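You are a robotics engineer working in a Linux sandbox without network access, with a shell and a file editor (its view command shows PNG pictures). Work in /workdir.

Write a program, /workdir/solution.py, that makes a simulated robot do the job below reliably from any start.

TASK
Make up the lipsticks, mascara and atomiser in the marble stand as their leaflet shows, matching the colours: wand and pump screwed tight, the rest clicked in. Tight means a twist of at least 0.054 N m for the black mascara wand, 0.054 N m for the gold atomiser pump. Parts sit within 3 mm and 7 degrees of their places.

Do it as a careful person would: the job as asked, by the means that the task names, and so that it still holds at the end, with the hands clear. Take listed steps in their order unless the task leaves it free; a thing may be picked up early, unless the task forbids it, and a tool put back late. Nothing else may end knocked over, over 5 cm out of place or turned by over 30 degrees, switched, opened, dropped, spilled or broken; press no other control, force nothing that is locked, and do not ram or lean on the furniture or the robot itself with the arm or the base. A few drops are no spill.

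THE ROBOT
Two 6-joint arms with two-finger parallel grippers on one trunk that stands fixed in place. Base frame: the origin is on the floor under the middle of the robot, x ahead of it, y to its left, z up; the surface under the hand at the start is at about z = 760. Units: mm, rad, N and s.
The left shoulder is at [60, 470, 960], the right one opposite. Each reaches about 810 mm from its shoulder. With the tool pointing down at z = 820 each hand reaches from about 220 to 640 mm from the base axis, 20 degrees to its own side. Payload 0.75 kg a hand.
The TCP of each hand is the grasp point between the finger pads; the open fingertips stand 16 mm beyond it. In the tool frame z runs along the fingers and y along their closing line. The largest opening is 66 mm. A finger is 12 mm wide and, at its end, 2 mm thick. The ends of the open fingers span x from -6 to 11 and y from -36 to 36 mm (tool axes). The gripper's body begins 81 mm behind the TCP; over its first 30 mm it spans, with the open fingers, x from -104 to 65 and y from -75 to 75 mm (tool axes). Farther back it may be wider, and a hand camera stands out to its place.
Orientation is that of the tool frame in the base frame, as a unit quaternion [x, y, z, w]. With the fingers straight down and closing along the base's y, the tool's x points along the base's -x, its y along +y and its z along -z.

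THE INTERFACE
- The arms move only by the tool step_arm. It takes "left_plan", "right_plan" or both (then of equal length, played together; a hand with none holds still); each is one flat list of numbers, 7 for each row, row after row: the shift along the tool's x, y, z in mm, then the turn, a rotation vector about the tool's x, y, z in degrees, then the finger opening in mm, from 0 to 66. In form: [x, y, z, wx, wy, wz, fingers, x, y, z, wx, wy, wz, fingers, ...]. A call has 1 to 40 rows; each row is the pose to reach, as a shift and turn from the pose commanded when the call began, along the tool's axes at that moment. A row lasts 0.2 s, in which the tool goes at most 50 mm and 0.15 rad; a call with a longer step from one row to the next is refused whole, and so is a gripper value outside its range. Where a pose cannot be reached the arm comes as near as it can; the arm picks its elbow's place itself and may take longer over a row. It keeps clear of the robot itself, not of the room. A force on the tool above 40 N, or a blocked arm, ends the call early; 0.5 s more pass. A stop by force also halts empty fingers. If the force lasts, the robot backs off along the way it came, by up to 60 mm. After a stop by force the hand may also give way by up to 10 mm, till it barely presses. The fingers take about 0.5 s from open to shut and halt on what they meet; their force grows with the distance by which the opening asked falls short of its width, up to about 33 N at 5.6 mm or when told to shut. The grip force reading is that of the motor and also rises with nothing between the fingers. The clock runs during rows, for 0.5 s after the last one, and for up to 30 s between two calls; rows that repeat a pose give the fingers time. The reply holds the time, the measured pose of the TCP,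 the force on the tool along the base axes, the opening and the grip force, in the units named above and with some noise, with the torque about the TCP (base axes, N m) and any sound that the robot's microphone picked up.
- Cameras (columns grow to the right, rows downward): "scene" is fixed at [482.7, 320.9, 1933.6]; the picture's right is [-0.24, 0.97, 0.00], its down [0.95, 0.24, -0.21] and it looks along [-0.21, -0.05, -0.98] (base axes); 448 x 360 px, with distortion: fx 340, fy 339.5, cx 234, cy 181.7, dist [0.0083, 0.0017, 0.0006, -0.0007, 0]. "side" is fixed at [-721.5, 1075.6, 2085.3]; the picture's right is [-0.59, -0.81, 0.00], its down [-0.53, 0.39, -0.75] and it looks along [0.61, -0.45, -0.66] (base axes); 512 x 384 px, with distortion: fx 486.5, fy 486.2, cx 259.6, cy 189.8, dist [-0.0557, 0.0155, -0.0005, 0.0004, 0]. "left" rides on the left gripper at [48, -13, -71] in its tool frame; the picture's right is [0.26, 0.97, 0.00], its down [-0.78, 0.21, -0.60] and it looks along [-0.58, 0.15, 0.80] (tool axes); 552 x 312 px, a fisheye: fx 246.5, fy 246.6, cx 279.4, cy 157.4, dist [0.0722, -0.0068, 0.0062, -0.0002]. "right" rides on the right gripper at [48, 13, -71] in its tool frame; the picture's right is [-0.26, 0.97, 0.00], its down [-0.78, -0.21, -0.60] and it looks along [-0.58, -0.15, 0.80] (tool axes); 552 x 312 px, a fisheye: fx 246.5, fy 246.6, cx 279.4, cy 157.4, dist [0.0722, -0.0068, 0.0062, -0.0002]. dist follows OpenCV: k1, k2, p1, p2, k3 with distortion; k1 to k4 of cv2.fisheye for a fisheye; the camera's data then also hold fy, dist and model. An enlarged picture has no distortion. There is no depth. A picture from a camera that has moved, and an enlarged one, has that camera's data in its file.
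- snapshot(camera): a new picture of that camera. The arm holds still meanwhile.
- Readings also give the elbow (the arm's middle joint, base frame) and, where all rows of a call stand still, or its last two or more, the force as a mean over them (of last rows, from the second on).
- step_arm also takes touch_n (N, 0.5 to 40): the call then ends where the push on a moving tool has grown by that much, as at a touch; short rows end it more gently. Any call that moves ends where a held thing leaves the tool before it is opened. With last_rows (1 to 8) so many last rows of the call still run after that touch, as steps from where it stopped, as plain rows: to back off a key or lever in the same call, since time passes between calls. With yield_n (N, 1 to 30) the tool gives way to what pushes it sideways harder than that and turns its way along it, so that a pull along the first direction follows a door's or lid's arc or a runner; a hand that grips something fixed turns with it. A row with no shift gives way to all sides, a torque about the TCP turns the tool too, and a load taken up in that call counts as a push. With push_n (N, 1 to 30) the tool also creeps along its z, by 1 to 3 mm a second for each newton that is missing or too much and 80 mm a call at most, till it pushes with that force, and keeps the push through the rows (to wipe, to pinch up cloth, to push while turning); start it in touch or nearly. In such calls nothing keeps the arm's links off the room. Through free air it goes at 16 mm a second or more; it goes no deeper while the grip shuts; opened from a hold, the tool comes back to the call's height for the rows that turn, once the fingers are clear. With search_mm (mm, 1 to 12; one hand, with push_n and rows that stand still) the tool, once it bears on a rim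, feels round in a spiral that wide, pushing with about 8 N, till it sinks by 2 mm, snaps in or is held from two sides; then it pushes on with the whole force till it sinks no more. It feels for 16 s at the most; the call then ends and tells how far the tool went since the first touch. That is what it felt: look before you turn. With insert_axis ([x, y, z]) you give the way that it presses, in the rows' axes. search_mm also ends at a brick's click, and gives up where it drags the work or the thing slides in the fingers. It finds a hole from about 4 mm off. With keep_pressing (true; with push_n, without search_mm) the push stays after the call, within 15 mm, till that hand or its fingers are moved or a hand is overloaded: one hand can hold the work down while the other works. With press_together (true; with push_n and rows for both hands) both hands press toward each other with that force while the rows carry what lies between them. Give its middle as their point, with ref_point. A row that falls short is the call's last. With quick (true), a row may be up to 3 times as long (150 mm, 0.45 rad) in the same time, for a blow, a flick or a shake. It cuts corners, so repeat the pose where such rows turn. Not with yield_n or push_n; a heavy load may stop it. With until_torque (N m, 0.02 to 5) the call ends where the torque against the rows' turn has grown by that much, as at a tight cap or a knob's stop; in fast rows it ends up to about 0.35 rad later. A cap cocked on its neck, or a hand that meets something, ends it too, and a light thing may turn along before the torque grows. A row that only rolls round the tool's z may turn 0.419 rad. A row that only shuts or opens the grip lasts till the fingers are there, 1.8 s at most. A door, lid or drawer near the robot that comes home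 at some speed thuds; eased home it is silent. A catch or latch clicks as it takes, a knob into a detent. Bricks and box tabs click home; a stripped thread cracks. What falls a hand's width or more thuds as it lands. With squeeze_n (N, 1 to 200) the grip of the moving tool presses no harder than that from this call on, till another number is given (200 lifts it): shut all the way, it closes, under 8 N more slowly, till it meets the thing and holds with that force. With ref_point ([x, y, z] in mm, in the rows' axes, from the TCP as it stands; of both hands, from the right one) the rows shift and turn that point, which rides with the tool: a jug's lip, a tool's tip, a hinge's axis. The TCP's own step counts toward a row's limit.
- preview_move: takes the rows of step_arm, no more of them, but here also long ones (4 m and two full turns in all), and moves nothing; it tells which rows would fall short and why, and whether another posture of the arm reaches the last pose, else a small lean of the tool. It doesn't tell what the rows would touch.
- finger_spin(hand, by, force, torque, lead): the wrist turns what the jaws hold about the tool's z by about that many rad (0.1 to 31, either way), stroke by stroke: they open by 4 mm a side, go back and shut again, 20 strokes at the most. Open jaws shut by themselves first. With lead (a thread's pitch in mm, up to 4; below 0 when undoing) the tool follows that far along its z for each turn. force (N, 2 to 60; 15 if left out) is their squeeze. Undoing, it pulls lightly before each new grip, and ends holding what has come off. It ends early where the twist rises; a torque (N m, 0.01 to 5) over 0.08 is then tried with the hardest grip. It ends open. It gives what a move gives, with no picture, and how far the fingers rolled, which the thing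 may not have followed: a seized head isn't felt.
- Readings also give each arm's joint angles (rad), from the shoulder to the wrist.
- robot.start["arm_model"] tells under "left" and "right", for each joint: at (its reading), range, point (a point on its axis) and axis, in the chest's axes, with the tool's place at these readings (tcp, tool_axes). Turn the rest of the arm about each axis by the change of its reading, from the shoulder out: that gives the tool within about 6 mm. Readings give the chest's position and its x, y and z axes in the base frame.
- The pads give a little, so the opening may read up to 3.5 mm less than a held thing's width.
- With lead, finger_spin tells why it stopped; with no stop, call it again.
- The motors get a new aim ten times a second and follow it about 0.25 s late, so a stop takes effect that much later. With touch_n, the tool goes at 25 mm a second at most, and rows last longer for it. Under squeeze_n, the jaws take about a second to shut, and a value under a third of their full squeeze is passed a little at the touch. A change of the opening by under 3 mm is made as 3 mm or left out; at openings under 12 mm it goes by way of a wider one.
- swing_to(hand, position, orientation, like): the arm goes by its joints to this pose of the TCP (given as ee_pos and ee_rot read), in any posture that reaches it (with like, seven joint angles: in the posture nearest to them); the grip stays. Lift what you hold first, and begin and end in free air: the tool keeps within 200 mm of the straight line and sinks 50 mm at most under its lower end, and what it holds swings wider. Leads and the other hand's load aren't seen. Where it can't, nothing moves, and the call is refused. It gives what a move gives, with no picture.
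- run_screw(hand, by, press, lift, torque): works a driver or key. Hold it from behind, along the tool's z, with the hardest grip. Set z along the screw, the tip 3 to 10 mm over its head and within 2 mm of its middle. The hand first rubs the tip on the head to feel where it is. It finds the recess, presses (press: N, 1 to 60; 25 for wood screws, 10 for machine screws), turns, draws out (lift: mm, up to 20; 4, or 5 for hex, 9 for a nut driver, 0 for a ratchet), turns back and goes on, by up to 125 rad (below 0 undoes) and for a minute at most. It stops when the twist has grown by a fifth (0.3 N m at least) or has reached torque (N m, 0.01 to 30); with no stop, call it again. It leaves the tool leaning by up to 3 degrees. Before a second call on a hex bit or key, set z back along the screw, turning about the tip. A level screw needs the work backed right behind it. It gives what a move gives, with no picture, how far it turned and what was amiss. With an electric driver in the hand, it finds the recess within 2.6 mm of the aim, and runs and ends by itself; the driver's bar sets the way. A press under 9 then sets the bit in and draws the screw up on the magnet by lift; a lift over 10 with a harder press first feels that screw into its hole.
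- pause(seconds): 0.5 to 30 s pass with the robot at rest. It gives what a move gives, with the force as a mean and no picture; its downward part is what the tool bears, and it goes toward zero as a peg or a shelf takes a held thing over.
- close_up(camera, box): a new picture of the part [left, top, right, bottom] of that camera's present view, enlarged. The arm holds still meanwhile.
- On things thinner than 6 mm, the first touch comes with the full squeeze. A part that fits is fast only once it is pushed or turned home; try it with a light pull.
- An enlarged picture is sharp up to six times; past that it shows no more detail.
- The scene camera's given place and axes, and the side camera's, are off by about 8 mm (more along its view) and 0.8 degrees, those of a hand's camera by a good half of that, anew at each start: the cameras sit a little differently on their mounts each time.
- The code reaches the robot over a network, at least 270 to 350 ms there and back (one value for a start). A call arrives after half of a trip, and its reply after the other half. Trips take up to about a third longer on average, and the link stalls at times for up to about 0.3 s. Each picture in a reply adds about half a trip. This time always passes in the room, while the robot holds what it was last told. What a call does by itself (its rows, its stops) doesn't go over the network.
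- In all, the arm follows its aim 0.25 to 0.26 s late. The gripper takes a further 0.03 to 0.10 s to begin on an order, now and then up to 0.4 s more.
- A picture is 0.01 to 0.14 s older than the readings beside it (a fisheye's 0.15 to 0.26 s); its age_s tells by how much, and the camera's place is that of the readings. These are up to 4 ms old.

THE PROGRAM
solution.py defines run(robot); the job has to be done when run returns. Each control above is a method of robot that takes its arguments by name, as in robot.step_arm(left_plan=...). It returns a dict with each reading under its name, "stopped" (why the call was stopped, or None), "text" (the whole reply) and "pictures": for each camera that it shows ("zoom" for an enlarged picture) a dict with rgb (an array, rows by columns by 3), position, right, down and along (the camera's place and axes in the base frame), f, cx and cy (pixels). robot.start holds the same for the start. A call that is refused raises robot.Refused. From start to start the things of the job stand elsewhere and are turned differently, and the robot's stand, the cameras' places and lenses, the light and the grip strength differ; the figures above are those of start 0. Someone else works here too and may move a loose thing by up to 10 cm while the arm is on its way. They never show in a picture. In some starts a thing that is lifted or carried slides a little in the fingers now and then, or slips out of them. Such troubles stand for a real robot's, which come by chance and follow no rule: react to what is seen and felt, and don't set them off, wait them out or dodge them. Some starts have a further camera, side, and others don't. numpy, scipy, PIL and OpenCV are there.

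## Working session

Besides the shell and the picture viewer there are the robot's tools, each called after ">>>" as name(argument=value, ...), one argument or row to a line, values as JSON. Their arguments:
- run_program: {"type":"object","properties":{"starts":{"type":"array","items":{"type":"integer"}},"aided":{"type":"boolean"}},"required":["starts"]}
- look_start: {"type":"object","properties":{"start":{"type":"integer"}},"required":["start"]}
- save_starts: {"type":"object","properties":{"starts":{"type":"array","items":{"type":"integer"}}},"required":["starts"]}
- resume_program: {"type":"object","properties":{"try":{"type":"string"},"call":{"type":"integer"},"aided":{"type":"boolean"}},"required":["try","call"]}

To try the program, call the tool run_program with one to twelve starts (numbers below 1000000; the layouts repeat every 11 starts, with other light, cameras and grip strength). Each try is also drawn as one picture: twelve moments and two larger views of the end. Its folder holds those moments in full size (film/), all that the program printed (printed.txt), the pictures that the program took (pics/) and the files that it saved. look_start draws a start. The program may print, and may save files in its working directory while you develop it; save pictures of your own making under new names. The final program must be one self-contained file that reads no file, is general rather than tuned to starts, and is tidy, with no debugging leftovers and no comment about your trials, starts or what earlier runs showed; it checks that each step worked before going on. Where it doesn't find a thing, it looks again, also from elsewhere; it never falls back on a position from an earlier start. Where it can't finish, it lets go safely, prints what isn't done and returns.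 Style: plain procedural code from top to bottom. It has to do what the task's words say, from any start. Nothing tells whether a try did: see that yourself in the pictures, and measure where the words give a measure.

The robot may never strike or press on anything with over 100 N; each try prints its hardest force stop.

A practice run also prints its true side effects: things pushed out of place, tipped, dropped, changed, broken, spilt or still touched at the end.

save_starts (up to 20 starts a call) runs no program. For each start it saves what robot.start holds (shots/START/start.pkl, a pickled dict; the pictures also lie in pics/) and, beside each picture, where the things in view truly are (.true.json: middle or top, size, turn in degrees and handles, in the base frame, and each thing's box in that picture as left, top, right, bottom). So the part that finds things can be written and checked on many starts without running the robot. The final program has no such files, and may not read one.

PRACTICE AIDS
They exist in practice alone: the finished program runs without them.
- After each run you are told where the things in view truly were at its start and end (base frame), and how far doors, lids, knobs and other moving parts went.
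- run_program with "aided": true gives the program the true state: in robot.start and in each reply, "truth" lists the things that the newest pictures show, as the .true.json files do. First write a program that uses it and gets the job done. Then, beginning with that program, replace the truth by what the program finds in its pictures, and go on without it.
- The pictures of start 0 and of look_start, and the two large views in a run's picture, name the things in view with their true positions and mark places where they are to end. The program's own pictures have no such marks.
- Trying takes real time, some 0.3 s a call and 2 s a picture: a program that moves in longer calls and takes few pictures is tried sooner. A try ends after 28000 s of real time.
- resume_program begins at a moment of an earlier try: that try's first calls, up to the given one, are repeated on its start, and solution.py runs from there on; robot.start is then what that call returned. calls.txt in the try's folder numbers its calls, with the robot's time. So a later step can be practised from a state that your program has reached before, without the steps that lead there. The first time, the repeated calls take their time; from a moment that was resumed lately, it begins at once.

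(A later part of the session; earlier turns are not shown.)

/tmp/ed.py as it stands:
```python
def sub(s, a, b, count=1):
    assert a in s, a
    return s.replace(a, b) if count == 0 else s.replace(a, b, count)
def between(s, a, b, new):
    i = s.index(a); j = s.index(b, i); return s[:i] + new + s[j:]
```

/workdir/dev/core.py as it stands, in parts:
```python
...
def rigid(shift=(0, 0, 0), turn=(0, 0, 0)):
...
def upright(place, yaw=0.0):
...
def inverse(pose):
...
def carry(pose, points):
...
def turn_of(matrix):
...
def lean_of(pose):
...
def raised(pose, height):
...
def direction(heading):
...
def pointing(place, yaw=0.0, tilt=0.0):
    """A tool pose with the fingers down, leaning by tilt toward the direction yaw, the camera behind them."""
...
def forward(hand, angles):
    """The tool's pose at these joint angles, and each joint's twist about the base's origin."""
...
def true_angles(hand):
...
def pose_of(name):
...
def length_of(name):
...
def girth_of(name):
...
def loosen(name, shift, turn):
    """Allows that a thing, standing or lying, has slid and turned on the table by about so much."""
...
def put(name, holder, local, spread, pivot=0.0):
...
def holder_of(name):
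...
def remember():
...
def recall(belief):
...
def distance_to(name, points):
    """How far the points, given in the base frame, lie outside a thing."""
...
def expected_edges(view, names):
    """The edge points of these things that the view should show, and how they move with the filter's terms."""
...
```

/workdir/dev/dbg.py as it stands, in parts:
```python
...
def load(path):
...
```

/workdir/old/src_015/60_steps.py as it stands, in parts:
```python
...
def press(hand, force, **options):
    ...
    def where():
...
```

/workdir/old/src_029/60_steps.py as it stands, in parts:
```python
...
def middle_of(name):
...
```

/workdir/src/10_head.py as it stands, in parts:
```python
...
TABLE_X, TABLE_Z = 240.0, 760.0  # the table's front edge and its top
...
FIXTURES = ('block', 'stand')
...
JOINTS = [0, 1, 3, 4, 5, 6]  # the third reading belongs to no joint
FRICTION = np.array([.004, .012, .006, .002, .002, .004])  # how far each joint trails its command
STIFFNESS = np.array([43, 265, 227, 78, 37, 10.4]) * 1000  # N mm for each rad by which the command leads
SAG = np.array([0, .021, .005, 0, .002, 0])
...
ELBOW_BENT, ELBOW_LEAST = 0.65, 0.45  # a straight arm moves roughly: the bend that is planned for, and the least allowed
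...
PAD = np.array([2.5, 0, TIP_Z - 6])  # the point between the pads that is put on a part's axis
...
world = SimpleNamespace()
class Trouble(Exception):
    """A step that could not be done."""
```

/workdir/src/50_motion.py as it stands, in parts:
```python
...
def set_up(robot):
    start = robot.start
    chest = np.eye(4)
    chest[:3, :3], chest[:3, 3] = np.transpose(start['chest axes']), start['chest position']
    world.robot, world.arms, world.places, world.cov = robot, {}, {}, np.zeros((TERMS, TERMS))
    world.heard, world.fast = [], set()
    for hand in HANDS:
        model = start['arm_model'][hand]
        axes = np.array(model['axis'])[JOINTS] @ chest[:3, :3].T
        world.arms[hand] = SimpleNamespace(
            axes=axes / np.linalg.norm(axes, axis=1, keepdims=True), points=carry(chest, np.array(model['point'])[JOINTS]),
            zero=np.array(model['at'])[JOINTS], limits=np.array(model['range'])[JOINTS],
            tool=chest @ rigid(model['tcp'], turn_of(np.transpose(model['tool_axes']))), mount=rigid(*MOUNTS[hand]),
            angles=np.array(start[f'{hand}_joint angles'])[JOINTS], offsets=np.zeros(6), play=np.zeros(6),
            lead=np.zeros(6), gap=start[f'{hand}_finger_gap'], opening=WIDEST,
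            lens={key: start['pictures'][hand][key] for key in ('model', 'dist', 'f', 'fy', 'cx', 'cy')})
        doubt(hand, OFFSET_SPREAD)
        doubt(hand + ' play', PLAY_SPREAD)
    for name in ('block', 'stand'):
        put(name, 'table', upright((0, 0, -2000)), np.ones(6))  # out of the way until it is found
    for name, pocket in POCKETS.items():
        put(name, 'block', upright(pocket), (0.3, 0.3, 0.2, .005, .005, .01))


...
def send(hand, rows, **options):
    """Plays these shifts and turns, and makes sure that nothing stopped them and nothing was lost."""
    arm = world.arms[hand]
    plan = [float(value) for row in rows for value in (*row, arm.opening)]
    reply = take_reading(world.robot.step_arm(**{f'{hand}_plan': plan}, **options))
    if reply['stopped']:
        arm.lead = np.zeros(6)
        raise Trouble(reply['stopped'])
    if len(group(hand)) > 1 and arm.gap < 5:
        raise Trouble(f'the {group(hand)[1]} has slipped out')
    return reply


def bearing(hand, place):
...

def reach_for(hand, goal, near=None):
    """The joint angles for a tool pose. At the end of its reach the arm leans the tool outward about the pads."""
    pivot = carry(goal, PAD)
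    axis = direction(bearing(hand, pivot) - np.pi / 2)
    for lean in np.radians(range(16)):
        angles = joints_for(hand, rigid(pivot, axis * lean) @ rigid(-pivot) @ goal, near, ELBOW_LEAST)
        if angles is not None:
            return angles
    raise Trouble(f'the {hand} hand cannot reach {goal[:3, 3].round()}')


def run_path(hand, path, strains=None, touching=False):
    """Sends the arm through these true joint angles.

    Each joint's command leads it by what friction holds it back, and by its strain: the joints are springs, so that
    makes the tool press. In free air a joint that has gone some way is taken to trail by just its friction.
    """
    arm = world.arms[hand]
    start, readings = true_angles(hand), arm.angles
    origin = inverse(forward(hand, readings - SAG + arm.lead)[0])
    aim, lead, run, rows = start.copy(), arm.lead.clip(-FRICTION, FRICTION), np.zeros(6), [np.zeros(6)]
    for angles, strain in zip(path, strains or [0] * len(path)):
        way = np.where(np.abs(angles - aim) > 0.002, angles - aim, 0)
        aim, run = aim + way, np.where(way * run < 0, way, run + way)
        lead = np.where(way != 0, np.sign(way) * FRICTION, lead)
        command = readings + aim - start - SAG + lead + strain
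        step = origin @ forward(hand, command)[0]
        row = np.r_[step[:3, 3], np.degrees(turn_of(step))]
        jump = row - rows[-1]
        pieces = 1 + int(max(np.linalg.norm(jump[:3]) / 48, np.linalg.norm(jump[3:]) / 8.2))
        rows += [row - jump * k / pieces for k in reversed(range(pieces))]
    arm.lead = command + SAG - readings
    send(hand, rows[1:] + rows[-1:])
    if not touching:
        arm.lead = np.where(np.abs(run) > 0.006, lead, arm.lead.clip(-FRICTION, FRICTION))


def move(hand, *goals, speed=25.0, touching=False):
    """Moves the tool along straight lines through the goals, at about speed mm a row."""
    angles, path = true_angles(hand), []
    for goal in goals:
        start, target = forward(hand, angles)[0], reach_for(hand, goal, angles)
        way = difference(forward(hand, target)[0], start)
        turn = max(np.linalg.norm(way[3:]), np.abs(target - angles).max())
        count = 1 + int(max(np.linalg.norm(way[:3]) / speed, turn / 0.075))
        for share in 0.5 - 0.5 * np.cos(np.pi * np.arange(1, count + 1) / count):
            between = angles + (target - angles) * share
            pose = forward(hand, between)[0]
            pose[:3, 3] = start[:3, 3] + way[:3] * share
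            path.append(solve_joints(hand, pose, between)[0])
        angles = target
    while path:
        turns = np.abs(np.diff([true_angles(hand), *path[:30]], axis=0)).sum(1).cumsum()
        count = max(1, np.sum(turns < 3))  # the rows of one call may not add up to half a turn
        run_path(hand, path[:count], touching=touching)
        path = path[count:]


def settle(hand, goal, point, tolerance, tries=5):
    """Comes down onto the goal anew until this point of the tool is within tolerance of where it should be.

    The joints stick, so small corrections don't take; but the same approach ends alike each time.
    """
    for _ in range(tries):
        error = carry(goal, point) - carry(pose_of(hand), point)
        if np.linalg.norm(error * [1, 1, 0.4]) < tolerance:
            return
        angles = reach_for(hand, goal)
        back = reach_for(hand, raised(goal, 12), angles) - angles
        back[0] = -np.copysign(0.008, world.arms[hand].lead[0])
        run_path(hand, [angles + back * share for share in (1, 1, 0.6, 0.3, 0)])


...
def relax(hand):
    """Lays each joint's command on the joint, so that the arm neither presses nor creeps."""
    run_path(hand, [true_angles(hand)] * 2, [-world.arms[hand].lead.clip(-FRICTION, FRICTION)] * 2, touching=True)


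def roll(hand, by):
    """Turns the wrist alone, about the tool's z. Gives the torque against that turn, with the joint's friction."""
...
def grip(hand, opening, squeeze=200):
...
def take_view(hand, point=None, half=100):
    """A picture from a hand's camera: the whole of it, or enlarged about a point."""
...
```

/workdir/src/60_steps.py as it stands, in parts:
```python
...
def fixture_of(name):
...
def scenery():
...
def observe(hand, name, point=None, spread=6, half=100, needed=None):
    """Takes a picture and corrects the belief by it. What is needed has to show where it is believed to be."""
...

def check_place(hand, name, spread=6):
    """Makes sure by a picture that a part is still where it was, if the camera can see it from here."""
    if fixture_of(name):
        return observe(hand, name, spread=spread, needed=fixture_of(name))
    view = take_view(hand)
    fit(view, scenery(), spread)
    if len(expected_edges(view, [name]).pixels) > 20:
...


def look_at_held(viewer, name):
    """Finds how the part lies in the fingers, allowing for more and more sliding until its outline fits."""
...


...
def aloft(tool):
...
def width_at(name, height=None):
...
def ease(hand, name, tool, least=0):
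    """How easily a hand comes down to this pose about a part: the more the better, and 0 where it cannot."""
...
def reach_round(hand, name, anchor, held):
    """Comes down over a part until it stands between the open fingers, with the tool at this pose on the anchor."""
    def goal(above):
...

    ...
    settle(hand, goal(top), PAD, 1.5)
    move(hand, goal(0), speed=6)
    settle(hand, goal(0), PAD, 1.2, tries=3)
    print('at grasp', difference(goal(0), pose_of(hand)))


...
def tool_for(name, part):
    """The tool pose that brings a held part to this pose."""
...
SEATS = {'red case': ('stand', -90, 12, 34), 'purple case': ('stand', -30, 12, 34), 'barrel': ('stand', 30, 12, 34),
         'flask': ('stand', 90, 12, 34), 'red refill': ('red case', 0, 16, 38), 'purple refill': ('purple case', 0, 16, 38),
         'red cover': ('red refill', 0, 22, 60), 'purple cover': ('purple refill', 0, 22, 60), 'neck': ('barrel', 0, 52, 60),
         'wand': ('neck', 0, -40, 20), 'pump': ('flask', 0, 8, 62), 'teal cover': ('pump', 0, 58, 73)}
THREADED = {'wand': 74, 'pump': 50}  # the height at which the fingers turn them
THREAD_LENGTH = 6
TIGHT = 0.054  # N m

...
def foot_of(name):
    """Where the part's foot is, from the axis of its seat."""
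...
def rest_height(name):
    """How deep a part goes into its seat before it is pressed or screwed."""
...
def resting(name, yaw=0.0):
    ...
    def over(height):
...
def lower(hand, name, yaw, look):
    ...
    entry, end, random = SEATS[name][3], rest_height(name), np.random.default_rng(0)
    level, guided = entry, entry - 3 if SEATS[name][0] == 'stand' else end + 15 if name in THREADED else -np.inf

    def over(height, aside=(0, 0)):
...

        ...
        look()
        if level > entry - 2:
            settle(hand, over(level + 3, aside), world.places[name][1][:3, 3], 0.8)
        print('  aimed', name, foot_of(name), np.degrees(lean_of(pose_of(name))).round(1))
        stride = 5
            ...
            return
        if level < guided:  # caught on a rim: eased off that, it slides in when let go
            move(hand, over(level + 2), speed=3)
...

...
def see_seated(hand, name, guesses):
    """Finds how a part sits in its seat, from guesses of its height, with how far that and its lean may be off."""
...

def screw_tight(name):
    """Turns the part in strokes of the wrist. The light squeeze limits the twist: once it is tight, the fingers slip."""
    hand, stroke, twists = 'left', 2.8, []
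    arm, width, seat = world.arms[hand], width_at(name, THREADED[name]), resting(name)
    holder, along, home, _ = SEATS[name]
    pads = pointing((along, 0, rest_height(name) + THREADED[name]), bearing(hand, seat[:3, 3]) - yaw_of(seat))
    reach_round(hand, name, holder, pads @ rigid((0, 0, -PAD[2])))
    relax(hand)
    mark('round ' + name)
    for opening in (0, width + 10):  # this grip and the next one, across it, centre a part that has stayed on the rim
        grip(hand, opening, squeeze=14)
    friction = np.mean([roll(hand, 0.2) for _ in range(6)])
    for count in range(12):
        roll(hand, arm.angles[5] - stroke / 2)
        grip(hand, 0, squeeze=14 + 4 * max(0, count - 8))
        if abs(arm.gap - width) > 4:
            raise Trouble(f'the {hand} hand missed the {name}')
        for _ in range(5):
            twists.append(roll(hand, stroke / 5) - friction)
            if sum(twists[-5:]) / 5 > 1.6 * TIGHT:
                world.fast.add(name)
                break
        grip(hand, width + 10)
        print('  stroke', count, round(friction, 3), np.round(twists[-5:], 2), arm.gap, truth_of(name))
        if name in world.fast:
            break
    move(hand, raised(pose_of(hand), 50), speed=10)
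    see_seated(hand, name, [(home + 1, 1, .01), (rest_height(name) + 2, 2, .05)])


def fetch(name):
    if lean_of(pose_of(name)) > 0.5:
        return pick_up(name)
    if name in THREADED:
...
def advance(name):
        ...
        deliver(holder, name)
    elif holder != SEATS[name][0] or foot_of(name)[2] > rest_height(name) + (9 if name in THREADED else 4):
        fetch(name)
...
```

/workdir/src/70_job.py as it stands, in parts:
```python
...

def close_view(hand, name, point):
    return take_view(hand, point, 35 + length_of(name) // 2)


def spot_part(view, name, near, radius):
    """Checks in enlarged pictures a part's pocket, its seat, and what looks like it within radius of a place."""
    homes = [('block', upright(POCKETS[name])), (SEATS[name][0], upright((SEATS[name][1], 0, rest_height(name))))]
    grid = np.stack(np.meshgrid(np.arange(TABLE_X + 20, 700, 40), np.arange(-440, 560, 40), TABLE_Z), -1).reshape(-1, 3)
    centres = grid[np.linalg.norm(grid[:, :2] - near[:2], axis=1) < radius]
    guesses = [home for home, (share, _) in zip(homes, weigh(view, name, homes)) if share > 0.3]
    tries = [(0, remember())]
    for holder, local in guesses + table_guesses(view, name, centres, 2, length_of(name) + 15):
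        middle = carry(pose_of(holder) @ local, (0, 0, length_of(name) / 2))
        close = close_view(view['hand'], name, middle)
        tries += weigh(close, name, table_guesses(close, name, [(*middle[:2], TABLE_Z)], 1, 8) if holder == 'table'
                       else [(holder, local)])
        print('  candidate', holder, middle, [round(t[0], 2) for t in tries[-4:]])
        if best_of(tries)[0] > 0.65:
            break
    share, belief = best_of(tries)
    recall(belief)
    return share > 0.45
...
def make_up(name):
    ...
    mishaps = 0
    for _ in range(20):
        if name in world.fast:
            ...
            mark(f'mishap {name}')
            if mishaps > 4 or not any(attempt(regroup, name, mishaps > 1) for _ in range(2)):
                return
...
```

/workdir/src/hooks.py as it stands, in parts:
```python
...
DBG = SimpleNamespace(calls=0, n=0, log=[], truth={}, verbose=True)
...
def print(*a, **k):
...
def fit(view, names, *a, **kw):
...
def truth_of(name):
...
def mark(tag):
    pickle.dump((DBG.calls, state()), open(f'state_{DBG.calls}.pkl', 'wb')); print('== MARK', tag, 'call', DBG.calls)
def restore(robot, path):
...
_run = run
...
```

```bash
cd /workdir/src; cat > /tmp/p6.py <<'E'
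exec(open('/tmp/ed.py').read())
s=open('10_head.py').read()
s=sub(s,"FRICTION = np.array([.004, .012, .006, .002, .002, .004])  # how far each joint trails its command","FRICTION = np.array([.0035, .0125, .0055, .0012, .0012, .004])  # about how far each joint trails its command")
open('10_head.py','w').write(s)

s=open('50_motion.py').read()
s=sub(s,"lead=np.zeros(6), gap=","lead=np.zeros(6), friction=FRICTION, gap=")
s=sub(s,"def reach_for(hand, goal, near=None):","def reach_for(hand, goal, near=None, bent=ELBOW_LEAST):")
s=sub(s,"@ goal, near, ELBOW_LEAST)","@ goal, near, bent)")
s=between(s,"def run_path(","def move(",'''def run_path(hand, path, strains=None, touching=False):
    """Sends the arm through these true joint angles.

    Each joint's command leads it by what friction holds it back, and by its strain: the joints are springs, so that
    makes the tool press. In free air a joint that has gone some way is taken to trail by just its friction, and how far
    it overshoots on turning back tells by how much that friction was misjudged.
    """
    arm = world.arms[hand]
    start, readings, first_lead = true_angles(hand), arm.angles, arm.lead.clip(-arm.friction, arm.friction)
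    origin = inverse(forward(hand, readings - SAG + arm.lead)[0])
    aim, lead, run, rows = start.copy(), first_lead, np.zeros(6), [np.zeros(6)]
    for angles, strain in zip(path, strains or [0] * len(path)):
        way = np.where(np.abs(angles - aim) > 0.002, angles - aim, 0)
        aim, run = aim + way, np.where(way * run < 0, way, run + way)
        lead = np.where(way != 0, np.sign(way) * arm.friction, lead)
        command = readings + aim - start - SAG + lead + strain
        step = origin @ forward(hand, command)[0]
        row = np.r_[step[:3, 3], np.degrees(turn_of(step))]
        jump = row - rows[-1]
        pieces = 1 + int(max(np.linalg.norm(jump[:3]) / 48, np.linalg.norm(jump[3:]) / 8.2))
        rows += [row - jump * k / pieces for k in reversed(range(pieces))]
    arm.lead = command + SAG - readings
    send(hand, rows[1:] + rows[-1:])
    if not touching:
        slid = np.abs(run) > 0.006
        if np.abs(aim - start).max() < 0.2:
            overshoot = (arm.angles - readings - aim + start).clip(-0.008, 0.008) * (lead - first_lead) / (2 * arm.friction)
            arm.friction = (arm.friction - 0.08 * slid * overshoot).clip(0.3 * FRICTION, 1.7 * FRICTION)
        arm.lead = np.where(slid, np.sign(lead) * arm.friction, arm.lead.clip(-arm.friction, arm.friction))


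''')
s=sub(s,"def settle(hand, goal, point, tolerance, tries=5):","def settle(hand, goal, point, tolerance, tries=5, swing=0.008):")
s=sub(s,"-np.copysign(0.008, world","-np.copysign(swing, world")
s=sub(s,"""    run_path(hand, [true_angles(hand)] * 2, [-world.arms[hand].lead.clip(-FRICTION, FRICTION)] * 2, touching=True)
""","""    arm = world.arms[hand]
    run_path(hand, [true_angles(hand)] * 2, [-arm.lead.clip(-arm.friction, arm.friction)] * 2, touching=True)
""")
open('50_motion.py','w').write(s)

s=open('60_steps.py').read()
s=between(s,"def check_place(","def look_at_held(",'''def close_view(hand, name, point):
    return take_view(hand, point, 35 + length_of(name) // 2)


def check_place(hand, name, spread=6):
    """Makes sure by a picture that a part is still where it was, if the camera can see it from here."""
    if fixture_of(name):
        return observe(hand, name, spread=spread, needed=fixture_of(name))
    view = take_view(hand)
    fit(view, scenery(), spread)
    if len(expected_edges(view, [name]).pixels) > 20:
        before = remember()
        loosen(name, spread / 2, .05)
        if fit(view, [name], 2.5 * spread)[name] < 0.5:
            loosen(name, 1, .02)
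            if fit(close_view(hand, name, middle_of(name)), [name], spread=4)[name] < 0.36:
                recall(before)
                raise Trouble(f'the {name} is not where it was')


''')
s=sub(s,"""    move(hand, goal(0), speed=6)
""","""    move(hand, goal(0), speed=6)
    if pose_of(hand)[2, 3] > goal(6)[2, 3]:
        raise Trouble(f'the {hand} hand has come down on something')
""")
s=sub(s,"""    level, guided = entry, entry - 3 if SEATS[name][0] == 'stand' else end + 15 if name in THREADED else -np.inf
""","""    level, guided = entry, entry - 3 if SEATS[name][0] == 'stand' else RIMS.get(name, -np.inf) - 1
""")
s=sub(s,"""        if level > entry - 2:
            settle(hand, over(level + 3, aside), world.places[name][1][:3, 3], 0.8)
""","""        if level > entry - 2 or name in THREADED:
            settle(hand, over(level + 3, aside), world.places[name][1][:3, 3], 0.8, swing=0.008 if level > entry - 2 else 0.003)
""")
s=sub(s,"# caught on a rim: eased off that, it slides in when let go","# begun and caught aslant: eased off, it slides in when let go")
s=sub(s,"THREAD_LENGTH = 6\n","RIMS = {'wand': -28, 'pump': 18}  # the height of the foot when the cap meets the bottle's neck\nTHREAD_LENGTH = 6\n")
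s=sub(s,"THREADED = {'wand': 74, 'pump': 50}","THREADED = {'wand': 74, 'pump': 49}")
s=between(s,"def screw_tight(","def fetch(",'''def screw_tight(name):
    """Turns the part in strokes of the wrist. The light squeeze limits the twist: once it is tight, the fingers slip."""
    hand, stroke, twists = 'left', 2.8, []
    arm, width, holder, home = world.arms[hand], width_at(name, THREADED[name]), SEATS[name][0], SEATS[name][2]
    pads = carry(resting(name), (0, 0, THREADED[name]))
    angles = reach_for(hand, pointing(pads + (0, 0, PAD[2]), bearing(hand, pads)), bent=ELBOW_BENT)
    tool = forward(hand, angles)[0]
    tool[:3, 3] = pads - tool[:3, 2] * PAD[2]
    reach_round(hand, name, holder, inverse(pose_of(holder)) @ tool)
    relax(hand)
    mark('round ' + name)
    friction = np.mean([roll(hand, 0.2) for _ in range(6)])
    for count in range(12):
        roll(hand, arm.angles[5] - stroke / 2)
        grip(hand, 0, squeeze=14 + 4 * max(0, count - 8))
        if abs(arm.gap - width) > 4:
            raise Trouble(f'the {hand} hand missed the {name}')
        for _ in range(5):
            twists.append(roll(hand, stroke / 5) - friction)
            tight = sum(twists[-5:]) / 5 > 1.6 * TIGHT
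            if tight:
                break
        grip(hand, width + 10)
        print('  stroke', count, round(friction, 3), np.round(twists[-5:], 2), arm.gap, truth_of(name))
        if tight:
            break
    move(hand, raised(pose_of(hand), 50), speed=10)
    see_seated(hand, name, [(home + 1, 1, .01), (rest_height(name) + 2, 2, .05)])
    if tight and foot_of(name)[2] < home + 3:
        world.fast.add(name)


''')
s=sub(s,"foot_of(name)[2] > rest_height(name) + (9 if name in THREADED else 4):","foot_of(name)[2] > rest_height(name) + (9 if name in THREADED else 4) or (\n            lean_of(pose_of(name)) > 0.12):")
open('60_steps.py','w').write(s)

s=open('70_job.py').read()
s=between(s,"def close_view(","def spot_part(","")
s=sub(s,"mishaps > 4 or","mishaps > 6 or")
s=sub(s,"for _ in range(20):","for _ in range(25):")
open('70_job.py','w').write(s)
s=open('hooks.py').read()
s=sub(s,"print('== MARK', tag, 'call', DBG.calls)","print('== MARK', tag, 'call', DBG.calls, *([(1000 * a.friction).round(1) for a in world.arms.values()] if 'done' in tag else []))")
open('hooks.py','w').write(s)
E
python3 /tmp/p6.py; cat > x3.py <<'E'
def experiment(robot):
    global deliver
    n=int(os.getcwd().split('start')[-1]); rng=np.random.default_rng(n)
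    order=['red case','barrel','flask','red refill','purple cover','neck','teal cover']
    topple={order[n%7],order[(n+3)%7]}; print('TOPPLE',topple)
    _deliver=deliver
    def deliver(hand,name):
        if name not in topple or hand!='left': return _deliver(hand,name)
        topple.remove(name); home=upright((*middle_of(name)[:2],TABLE_Z))
        for trial in range(600):
            spot=home[:3,3]+np.r_[rng.uniform(-80,80,2),0]; tilt=np.radians(60)
            pose=rigid(spot,direction(rng.uniform(0,6.3))*tilt)@upright((0,0,0),rng.uniform(0,6.3))@rigid((0,0,-length_of(name)/2))
            pose=raised(pose,3+trial//60+length_of(name)/2*np.cos(tilt)+girth_of(name)*1.2*np.sin(tilt))
            if spot[0]>280 and min(distance_to(f,(spot+(0,0,5))[None]).min() for f in FIXTURES)>12+length_of(name)/2 and ease(hand,name,tool_for(name,pose),1): break
        else: print('NO TOPPLE'); return _deliver(hand,name)
        move(hand,aloft(pose_of(hand)),aloft(tool_for(name,pose)),tool_for(name,pose))
        put(name,'table',raised(home,-TABLE_Z),np.ones(6)*.01); grip(hand,width_at(name)+14); move(hand,raised(pose_of(hand),60),speed=10); print('TOPPLED',name,spot,trial)
    _run(robot)
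    builtins.print('not done:', [name for name in SEATS if name not in world.fast])
E
./build.sh hooks.py x3.py; cd ../dev; cat > t20.py <<'E'
from dbg import *
import collections
for s,name in ((22,'barrel'),(23,'neck'),(24,'teal cover'),(30,'red case')):
  for f in sorted(glob.glob(f'../runs/035_start{s}/fits/*.pkl'))[::2]:
    load(f[8:])
    if holder_of(name)=='left': break
  hand='left'; home=upright((*middle_of(name)[:2],TABLE_Z)); rng=np.random.default_rng(0)
  for trial in range(600):
            spot=home[:3,3]+np.r_[rng.uniform(-80,80,2),0]; tilt=np.radians(60)
            pose=rigid(spot,direction(rng.uniform(0,6.3))*tilt)@upright((0,0,0),rng.uniform(0,6.3))@rigid((0,0,-length_of(name)/2))
            pose=raised(pose,3+trial//60+length_of(name)/2*np.cos(tilt)+girth_of(name)*1.2*np.sin(tilt))
            if spot[0]>280 and min(distance_to(f,(spot+(0,0,5))[None]).min() for f in FIXTURES)>12+length_of(name)/2 and ease(hand,name,tool_for(name,pose),1): break
  print(name,home[:3,3],trial,spot)
E
python3 t20.py
```

```text
barrel [340.28  51.26 760.  ] 2 [347.26 120.88 760.  ]
neck [341.14  51.96 760.  ] 599 [406.09  -5.06 760.  ]
teal cover [318.99  17.24 760.  ] 73 [315.18   5.81 760.  ]
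red case [445.85 248.8  760.  ] 12 [379.29 302.03 760.  ]
```

```bash
cd /workdir/src && ls -la && wc -l *.py && cat build.sh && ls /workdir/runs | tail -5
```

```text
total 128
drwxr-xr-x 2 agent agent  4096 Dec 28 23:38 .
drwxr-xr-x 9 agent agent  4096 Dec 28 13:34 ..
-rw-r--r-- 1 agent agent  4298 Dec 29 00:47 10_head.py
-rw-r--r-- 1 agent agent  5929 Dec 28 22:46 20_geometry.py
-rw-r--r-- 1 agent agent  6464 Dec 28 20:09 30_shapes.py
-rw-r--r-- 1 agent agent 16829 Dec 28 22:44 40_vision.py
-rw-r--r-- 1 agent agent 10182 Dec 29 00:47 50_motion.py
-rw-r--r-- 1 agent agent 24825 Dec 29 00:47 60_steps.py
-rw-r--r-- 1 agent agent  9671 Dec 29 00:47 70_job.py
-rwxr-xr-x 1 agent agent   151 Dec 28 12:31 build.sh
-rw-r--r-- 1 agent agent  4748 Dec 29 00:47 hooks.py
-rw-r--r-- 1 agent agent   123 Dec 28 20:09 x1.py
-rw-r--r-- 1 agent agent   841 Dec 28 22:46 x2.py
-rw-r--r-- 1 agent agent  1399 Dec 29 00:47 x3.py
   79 10_head.py
  183 20_geometry.py
  128 30_shapes.py
  308 40_vision.py
  196 50_motion.py
  562 60_steps.py
  223 70_job.py
   68 hooks.py
    3 x1.py
   15 x2.py
   19 x3.py
 1784 total
#!/bin/sh
# usage: build.sh [extra dev files]
cd /workdir/src && cat [1-9]0_*.py "$@" > /workdir/solution.py && cat [1-9]0_*.py > /workdir/dev/core.py
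035_start28
035_start29
035_start30
035_start31
035_start32
```

```bash
cd /workdir/src && cat 10_head.py 50_motion.py
```

```text
"""Makes up the lipsticks, the mascara and the atomiser in the marble stand.

The right hand reaches the refill block and the left hand the stand, so each part is passed from one to the other.
Everything is measured by fitting the outlines of the known shapes to the hand cameras' pictures; one Kalman filter
holds the places of all things together with the errors of the arms' joint readings. Units: mm, rad, N.
"""
from types import SimpleNamespace

import cv2
import numpy as np
from scipy.spatial import ConvexHull
from scipy.spatial.transform import Rotation

# ---------------------------------------------------------------- the things

TABLE_X, TABLE_Z = 240.0, 760.0  # the table's front edge and its top
HANDS = ('left', 'right')


def tier(half, bottom, top, colour, corner=None, half_y=None, at=(0, 0)):
    """An upright prism: round, or a rectangle with rounded corners."""
    return SimpleNamespace(half=np.array([half, half_y or half], float), bottom=bottom, top=top, colour=colour,
                           round=corner is None, corner=half if corner is None else corner, at=np.array(at, float))


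def lipstick(colour):
    return {f'{colour} case': [tier(12, 0, 12, colour, corner=0.2), tier(12, 12, 38, colour, corner=3)],
            f'{colour} refill': [tier(7.9, 0, 42, 'gold'), tier(6.0, 42, 60, colour)],
            f'{colour} cover': [tier(11.3, 0, 42.8, colour)]}


SHAPES = {
    'block': [tier(112, 0, 13, 'wood', corner=6, half_y=85), tier(50, 13, 68, 'wood', corner=0.5, half_y=16, at=(58, 56))],
    'stand': [tier(120, 0, 34, 'marble', corner=8, half_y=32)],
    **lipstick('red'), **lipstick('purple'),
    'barrel': [tier(9.85, 0, 60, 'black', corner=1.5)],
    'neck': [tier(5.5, 0, 8, 'cream'), tier(7.4, 8, 20, 'cream')],
    'wand': [tier(2.2, 0, 17, 'black'), tier(1.5, 17, 48, 'black'), tier(10.3, 48, 89.4, 'black')],
    'flask': [tier(14, 0, 52, 'teal', corner=1.5), tier(7.17, 52, 62, 'teal')],
    'pump': [tier(2.0, 0, 44, 'cream'), tier(10.4, 44, 58, 'gold'), tier(6.37, 58, 73, 'cream')],
    'teal cover': [tier(10.3, 0, 22, 'teal')],
}
BORES = {'red case': (8.3, 38), 'purple case': (8.3, 38), 'barrel': (5.65, 60), 'neck': (4.7, 20), 'flask': (5.3, 62),
         'red cover': (9.1, 0), 'purple cover': (9.1, 0), 'teal cover': (7.5, 0)}  # the radius and height of each mouth
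FIXTURES = ('block', 'stand')
POCKETS = {'red cover': (-87, -60, 5), 'purple refill': (-29, -60, 5), 'red case': (29, -60, 5), 'neck': (87, -60, 5),
           'purple cover': (-87, -2, 5), 'red refill': (-29, -2, 5), 'teal cover': (29, -2, 5), 'flask': (87, -2, 5),
           'purple case': (-87, 56, 5), 'barrel': (-29, 56, 5), 'wand': (29, 56, 20), 'pump': (87, 56, 24)}
SOCKETS = {'red': (-90, 12.4), 'purple': (-30, 12.4), 'black': (30, 10.4), 'teal': (90, 14.4)}  # place, half width
DOT_Y, DOT_RADIUS = -23, 4.9

# ---------------------------------------------------------------- the robot

MOUNTS = {'left': ((48, -12.6, -71.45), (-0.54396, -0.41853, 1.2637)),  # the cameras in their tool frames
          'right': ((48, 12.6, -71.45), (-0.44845, -0.58215, 1.75987))}
PICTURE_SIZE = (552, 312)
JOINTS = [0, 1, 3, 4, 5, 6]  # the third reading belongs to no joint
FRICTION = np.array([.0035, .0125, .0055, .0012, .0012, .004])  # about how far each joint trails its command
STIFFNESS = np.array([43, 265, 227, 78, 37, 10.4]) * 1000  # N mm for each rad by which the command leads
SAG = np.array([0, .021, .005, 0, .002, 0])
OFFSET_SPREAD = np.array([.015, .02, .025, .03, .04, .03])  # the joints' true angles less their readings
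PLAY_SPREAD = np.array([.0008, .001, .001, .003, .003, .003])  # the part of that which changes with each move
ELBOW_BENT, ELBOW_LEAST = 0.65, 0.45  # a straight arm moves roughly: the bend that is planned for, and the least allowed
TIP_Z = 15.0
PAD = np.array([2.5, 0, TIP_Z - 6])  # the point between the pads that is put on a part's axis
WIDEST = 66.0
PLINTH_X, PLINTH_Z = 200.0, 838.0  # the front and the top of what the robot stands on

# The filter keeps six error terms for each of these.
SLOTS = {name: slice(6 * i, 6 * i + 6) for i, name in enumerate([*HANDS, 'left play', 'right play', *SHAPES])}
TERMS = 6 * len(SLOTS)

world = SimpleNamespace()


class Trouble(Exception):
    """A step that could not be done."""


# ---------------------------------------------------------------- moving

def set_up(robot):
    start = robot.start
    chest = np.eye(4)
    chest[:3, :3], chest[:3, 3] = np.transpose(start['chest axes']), start['chest position']
    world.robot, world.arms, world.places, world.cov = robot, {}, {}, np.zeros((TERMS, TERMS))
    world.heard, world.fast = [], set()
    for hand in HANDS:
        model = start['arm_model'][hand]
        axes = np.array(model['axis'])[JOINTS] @ chest[:3, :3].T
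        world.arms[hand] = SimpleNamespace(
            axes=axes / np.linalg.norm(axes, axis=1, keepdims=True), points=carry(chest, np.array(model['point'])[JOINTS]),
            zero=np.array(model['at'])[JOINTS], limits=np.array(model['range'])[JOINTS],
            tool=chest @ rigid(model['tcp'], turn_of(np.transpose(model['tool_axes']))), mount=rigid(*MOUNTS[hand]),
            angles=np.array(start[f'{hand}_joint angles'])[JOINTS], offsets=np.zeros(6), play=np.zeros(6),
            lead=np.zeros(6), friction=FRICTION, gap=start[f'{hand}_finger_gap'], opening=WIDEST,
            lens={key: start['pictures'][hand][key] for key in ('model', 'dist', 'f', 'fy', 'cx', 'cy')})
        doubt(hand, OFFSET_SPREAD)
        doubt(hand + ' play', PLAY_SPREAD)
    for name in ('block', 'stand'):
        put(name, 'table', upright((0, 0, -2000)), np.ones(6))  # out of the way until it is found
    for name, pocket in POCKETS.items():
        put(name, 'block', upright(pocket), (0.3, 0.3, 0.2, .005, .005, .01))


def read_angles(hand, reply):
    """The joints' readings, refined by the reading of the tool's pose, which is finer."""
    angles, weights = np.array(reply[f'{hand}_joint angles'])[JOINTS], 1 / np.array([.1, .1, .1, .001, .001, .001])
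    pose, twists = forward(hand, angles)
    read = rigid(reply[f'{hand}_ee_pos'], Rotation.from_quat(reply[f'{hand}_ee_rot']).as_rotvec())
    rows = about(pose[:3, 3], twists) * weights[:, None]
    return angles + np.linalg.solve(rows.T @ rows + np.eye(6) / .0007 ** 2, rows.T @ (difference(read, pose) * weights))


def take_reading(reply):
    """Notes the arms' readings. What is known of a joint's error fades as the joint moves."""
    world.heard += [word for line in reply['text'].splitlines() if line.startswith('heard:')
                    for word in line.replace(',', ' ').split()[1:]]
    for hand, arm in world.arms.items():
        angles = read_angles(hand, reply)
        moved = np.abs(angles - arm.angles)
        kept = np.exp(-moved / 0.03)
        slot = SLOTS[hand + ' play']
        world.cov[slot, :] *= kept[:, None]
        world.cov[:, slot] *= kept
        world.cov[slot, slot] += np.diag((1 - kept ** 2) * PLAY_SPREAD ** 2 + 0.0002 ** 2 * (moved.max() > 0.001))
        world.cov[SLOTS[hand], SLOTS[hand]] += np.eye(6) * 0.001 ** 2 * moved.max()
        arm.lead = arm.lead + arm.angles - angles
        arm.angles, arm.play, arm.gap = angles, arm.play * kept, reply[f'{hand}_finger_gap']
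    return reply


def send(hand, rows, **options):
    """Plays these shifts and turns, and makes sure that nothing stopped them and nothing was lost."""
    arm = world.arms[hand]
    plan = [float(value) for row in rows for value in (*row, arm.opening)]
    reply = take_reading(world.robot.step_arm(**{f'{hand}_plan': plan}, **options))
    if reply['stopped']:
        arm.lead = np.zeros(6)
        raise Trouble(reply['stopped'])
    if len(group(hand)) > 1 and arm.gap < 5:
        raise Trouble(f'the {group(hand)[1]} has slipped out')
    return reply


def bearing(hand, place):
    x, y = place[:2] - world.arms[hand].points[1, :2]
    return np.arctan2(y, x)


def joints_for(hand, goal, near=None, bent=ELBOW_BENT):
    """The joint angles for a tool pose, with the wrist bent the usual way, or None where it is out of easy reach."""
    angles, miss = solve_joints(hand, goal, true_angles(hand) if near is None else near)
    if angles[4] < 0:
        angles[3:] = angles[3] + np.pi, -angles[4], angles[5] + np.pi
    angles[[3, 5]] = (angles[[3, 5]] + np.pi) % (2 * np.pi) - np.pi
    low, high = world.arms[hand].limits.T
    within = np.all(angles > low + 0.15) and np.all(angles < high - 0.15)
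    return angles if miss < 0.5 and within and angles[2] > bent else None


def reach_for(hand, goal, near=None, bent=ELBOW_LEAST):
    """The joint angles for a tool pose. At the end of its reach the arm leans the tool outward about the pads."""
    pivot = carry(goal, PAD)
    axis = direction(bearing(hand, pivot) - np.pi / 2)
    for lean in np.radians(range(16)):
        angles = joints_for(hand, rigid(pivot, axis * lean) @ rigid(-pivot) @ goal, near, bent)
        if angles is not None:
            return angles
    raise Trouble(f'the {hand} hand cannot reach {goal[:3, 3].round()}')


def run_path(hand, path, strains=None, touching=False):
    """Sends the arm through these true joint angles.

    Each joint's command leads it by what friction holds it back, and by its strain: the joints are springs, so that
    makes the tool press. In free air a joint that has gone some way is taken to trail by just its friction, and how far
    it overshoots on turning back tells by how much that friction was misjudged.
    """
    arm = world.arms[hand]
    start, readings, first_lead = true_angles(hand), arm.angles, arm.lead.clip(-arm.friction, arm.friction)
    origin = inverse(forward(hand, readings - SAG + arm.lead)[0])
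    aim, lead, run, rows = start.copy(), first_lead, np.zeros(6), [np.zeros(6)]
    for angles, strain in zip(path, strains or [0] * len(path)):
        way = np.where(np.abs(angles - aim) > 0.002, angles - aim, 0)
        aim, run = aim + way, np.where(way * run < 0, way, run + way)
        lead = np.where(way != 0, np.sign(way) * arm.friction, lead)
        command = readings + aim - start - SAG + lead + strain
        step = origin @ forward(hand, command)[0]
        row = np.r_[step[:3, 3], np.degrees(turn_of(step))]
        jump = row - rows[-1]
        pieces = 1 + int(max(np.linalg.norm(jump[:3]) / 48, np.linalg.norm(jump[3:]) / 8.2))
        rows += [row - jump * k / pieces for k in reversed(range(pieces))]
    arm.lead = command + SAG - readings
    send(hand, rows[1:] + rows[-1:])
    if not touching:
        slid = np.abs(run) > 0.006
        if np.abs(aim - start).max() < 0.2:
            overshoot = (arm.angles - readings - aim + start).clip(-0.008, 0.008) * (lead - first_lead) / (2 * arm.friction)
            arm.friction = (arm.friction - 0.08 * slid * overshoot).clip(0.3 * FRICTION, 1.7 * FRICTION)
        arm.lead = np.where(slid, np.sign(lead) * arm.friction, arm.lead.clip(-arm.friction, arm.friction))


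def move(hand, *goals, speed=25.0, touching=False):
    """Moves the tool along straight lines through the goals, at about speed mm a row."""
    angles, path = true_angles(hand), []
    for goal in goals:
        start, target = forward(hand, angles)[0], reach_for(hand, goal, angles)
        way = difference(forward(hand, target)[0], start)
        turn = max(np.linalg.norm(way[3:]), np.abs(target - angles).max())
        count = 1 + int(max(np.linalg.norm(way[:3]) / speed, turn / 0.075))
        for share in 0.5 - 0.5 * np.cos(np.pi * np.arange(1, count + 1) / count):
            between = angles + (target - angles) * share
            pose = forward(hand, between)[0]
            pose[:3, 3] = start[:3, 3] + way[:3] * share
            path.append(solve_joints(hand, pose, between)[0])
        angles = target
    while path:
        turns = np.abs(np.diff([true_angles(hand), *path[:30]], axis=0)).sum(1).cumsum()
        count = max(1, np.sum(turns < 3))  # the rows of one call may not add up to half a turn
        run_path(hand, path[:count], touching=touching)
        path = path[count:]


def settle(hand, goal, point, tolerance, tries=5, swing=0.008):
    """Comes down onto the goal anew until this point of the tool is within tolerance of where it should be.

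    The joints stick, so small corrections don't take; but the same approach ends alike each time.
    """
    for _ in range(tries):
        error = carry(goal, point) - carry(pose_of(hand), point)
        if np.linalg.norm(error * [1, 1, 0.4]) < tolerance:
            return
        angles = reach_for(hand, goal)
        back = reach_for(hand, raised(goal, 12), angles) - angles
        back[0] = -np.copysign(swing, world.arms[hand].lead[0])
        run_path(hand, [angles + back * share for share in (1, 1, 0.6, 0.3, 0)])


def push(hand, force, point):
    """Presses down through this point with a force that grows from nothing."""
    strain = about(point, forward(hand, true_angles(hand))[1])[2] * -force / STIFFNESS
    shares = np.linspace(0, 1, 2 + int(force / 4))[1:]
    run_path(hand, [true_angles(hand)] * len(shares), [strain * share for share in shares], touching=True)


def relax(hand):
    """Lays each joint's command on the joint, so that the arm neither presses nor creeps."""
    arm = world.arms[hand]
    run_path(hand, [true_angles(hand)] * 2, [-arm.lead.clip(-arm.friction, arm.friction)] * 2, touching=True)


def roll(hand, by):
    """Turns the wrist alone, about the tool's z. Gives the torque against that turn, with the joint's friction."""
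    count = 1 + int(abs(by) / 0.25)
    world.arms[hand].lead[5] -= by
    reply = send(hand, [(0, 0, 0, 0, 0, np.degrees(by * (k + 1) / count)) for k in range(count)])
    return -np.sign(by) * np.dot(reply[f'{hand}_ft_torque'], pose_of(hand)[:3, 2])


def grip(hand, opening, squeeze=200):
    world.arms[hand].opening = min(opening, WIDEST)
    send(hand, [np.zeros(6)], squeeze_n=squeeze)


def take_view(hand, point=None, half=100):
    """A picture from a hand's camera: the whole of it, or enlarged about a point."""
    if point is None:
        return as_view(world.robot.snapshot(camera=hand)['pictures'][hand], hand)
    pixel = project(world.arms[hand].lens, carry(inverse(camera_of(hand)), point))
    middle = np.clip(pixel, half, np.subtract(PICTURE_SIZE, half)).round().astype(int)
    box = [*(middle - half).tolist(), *(middle + half).tolist()]
    return as_view(world.robot.close_up(camera=hand, box=box)['pictures']['zoom'], hand)
```

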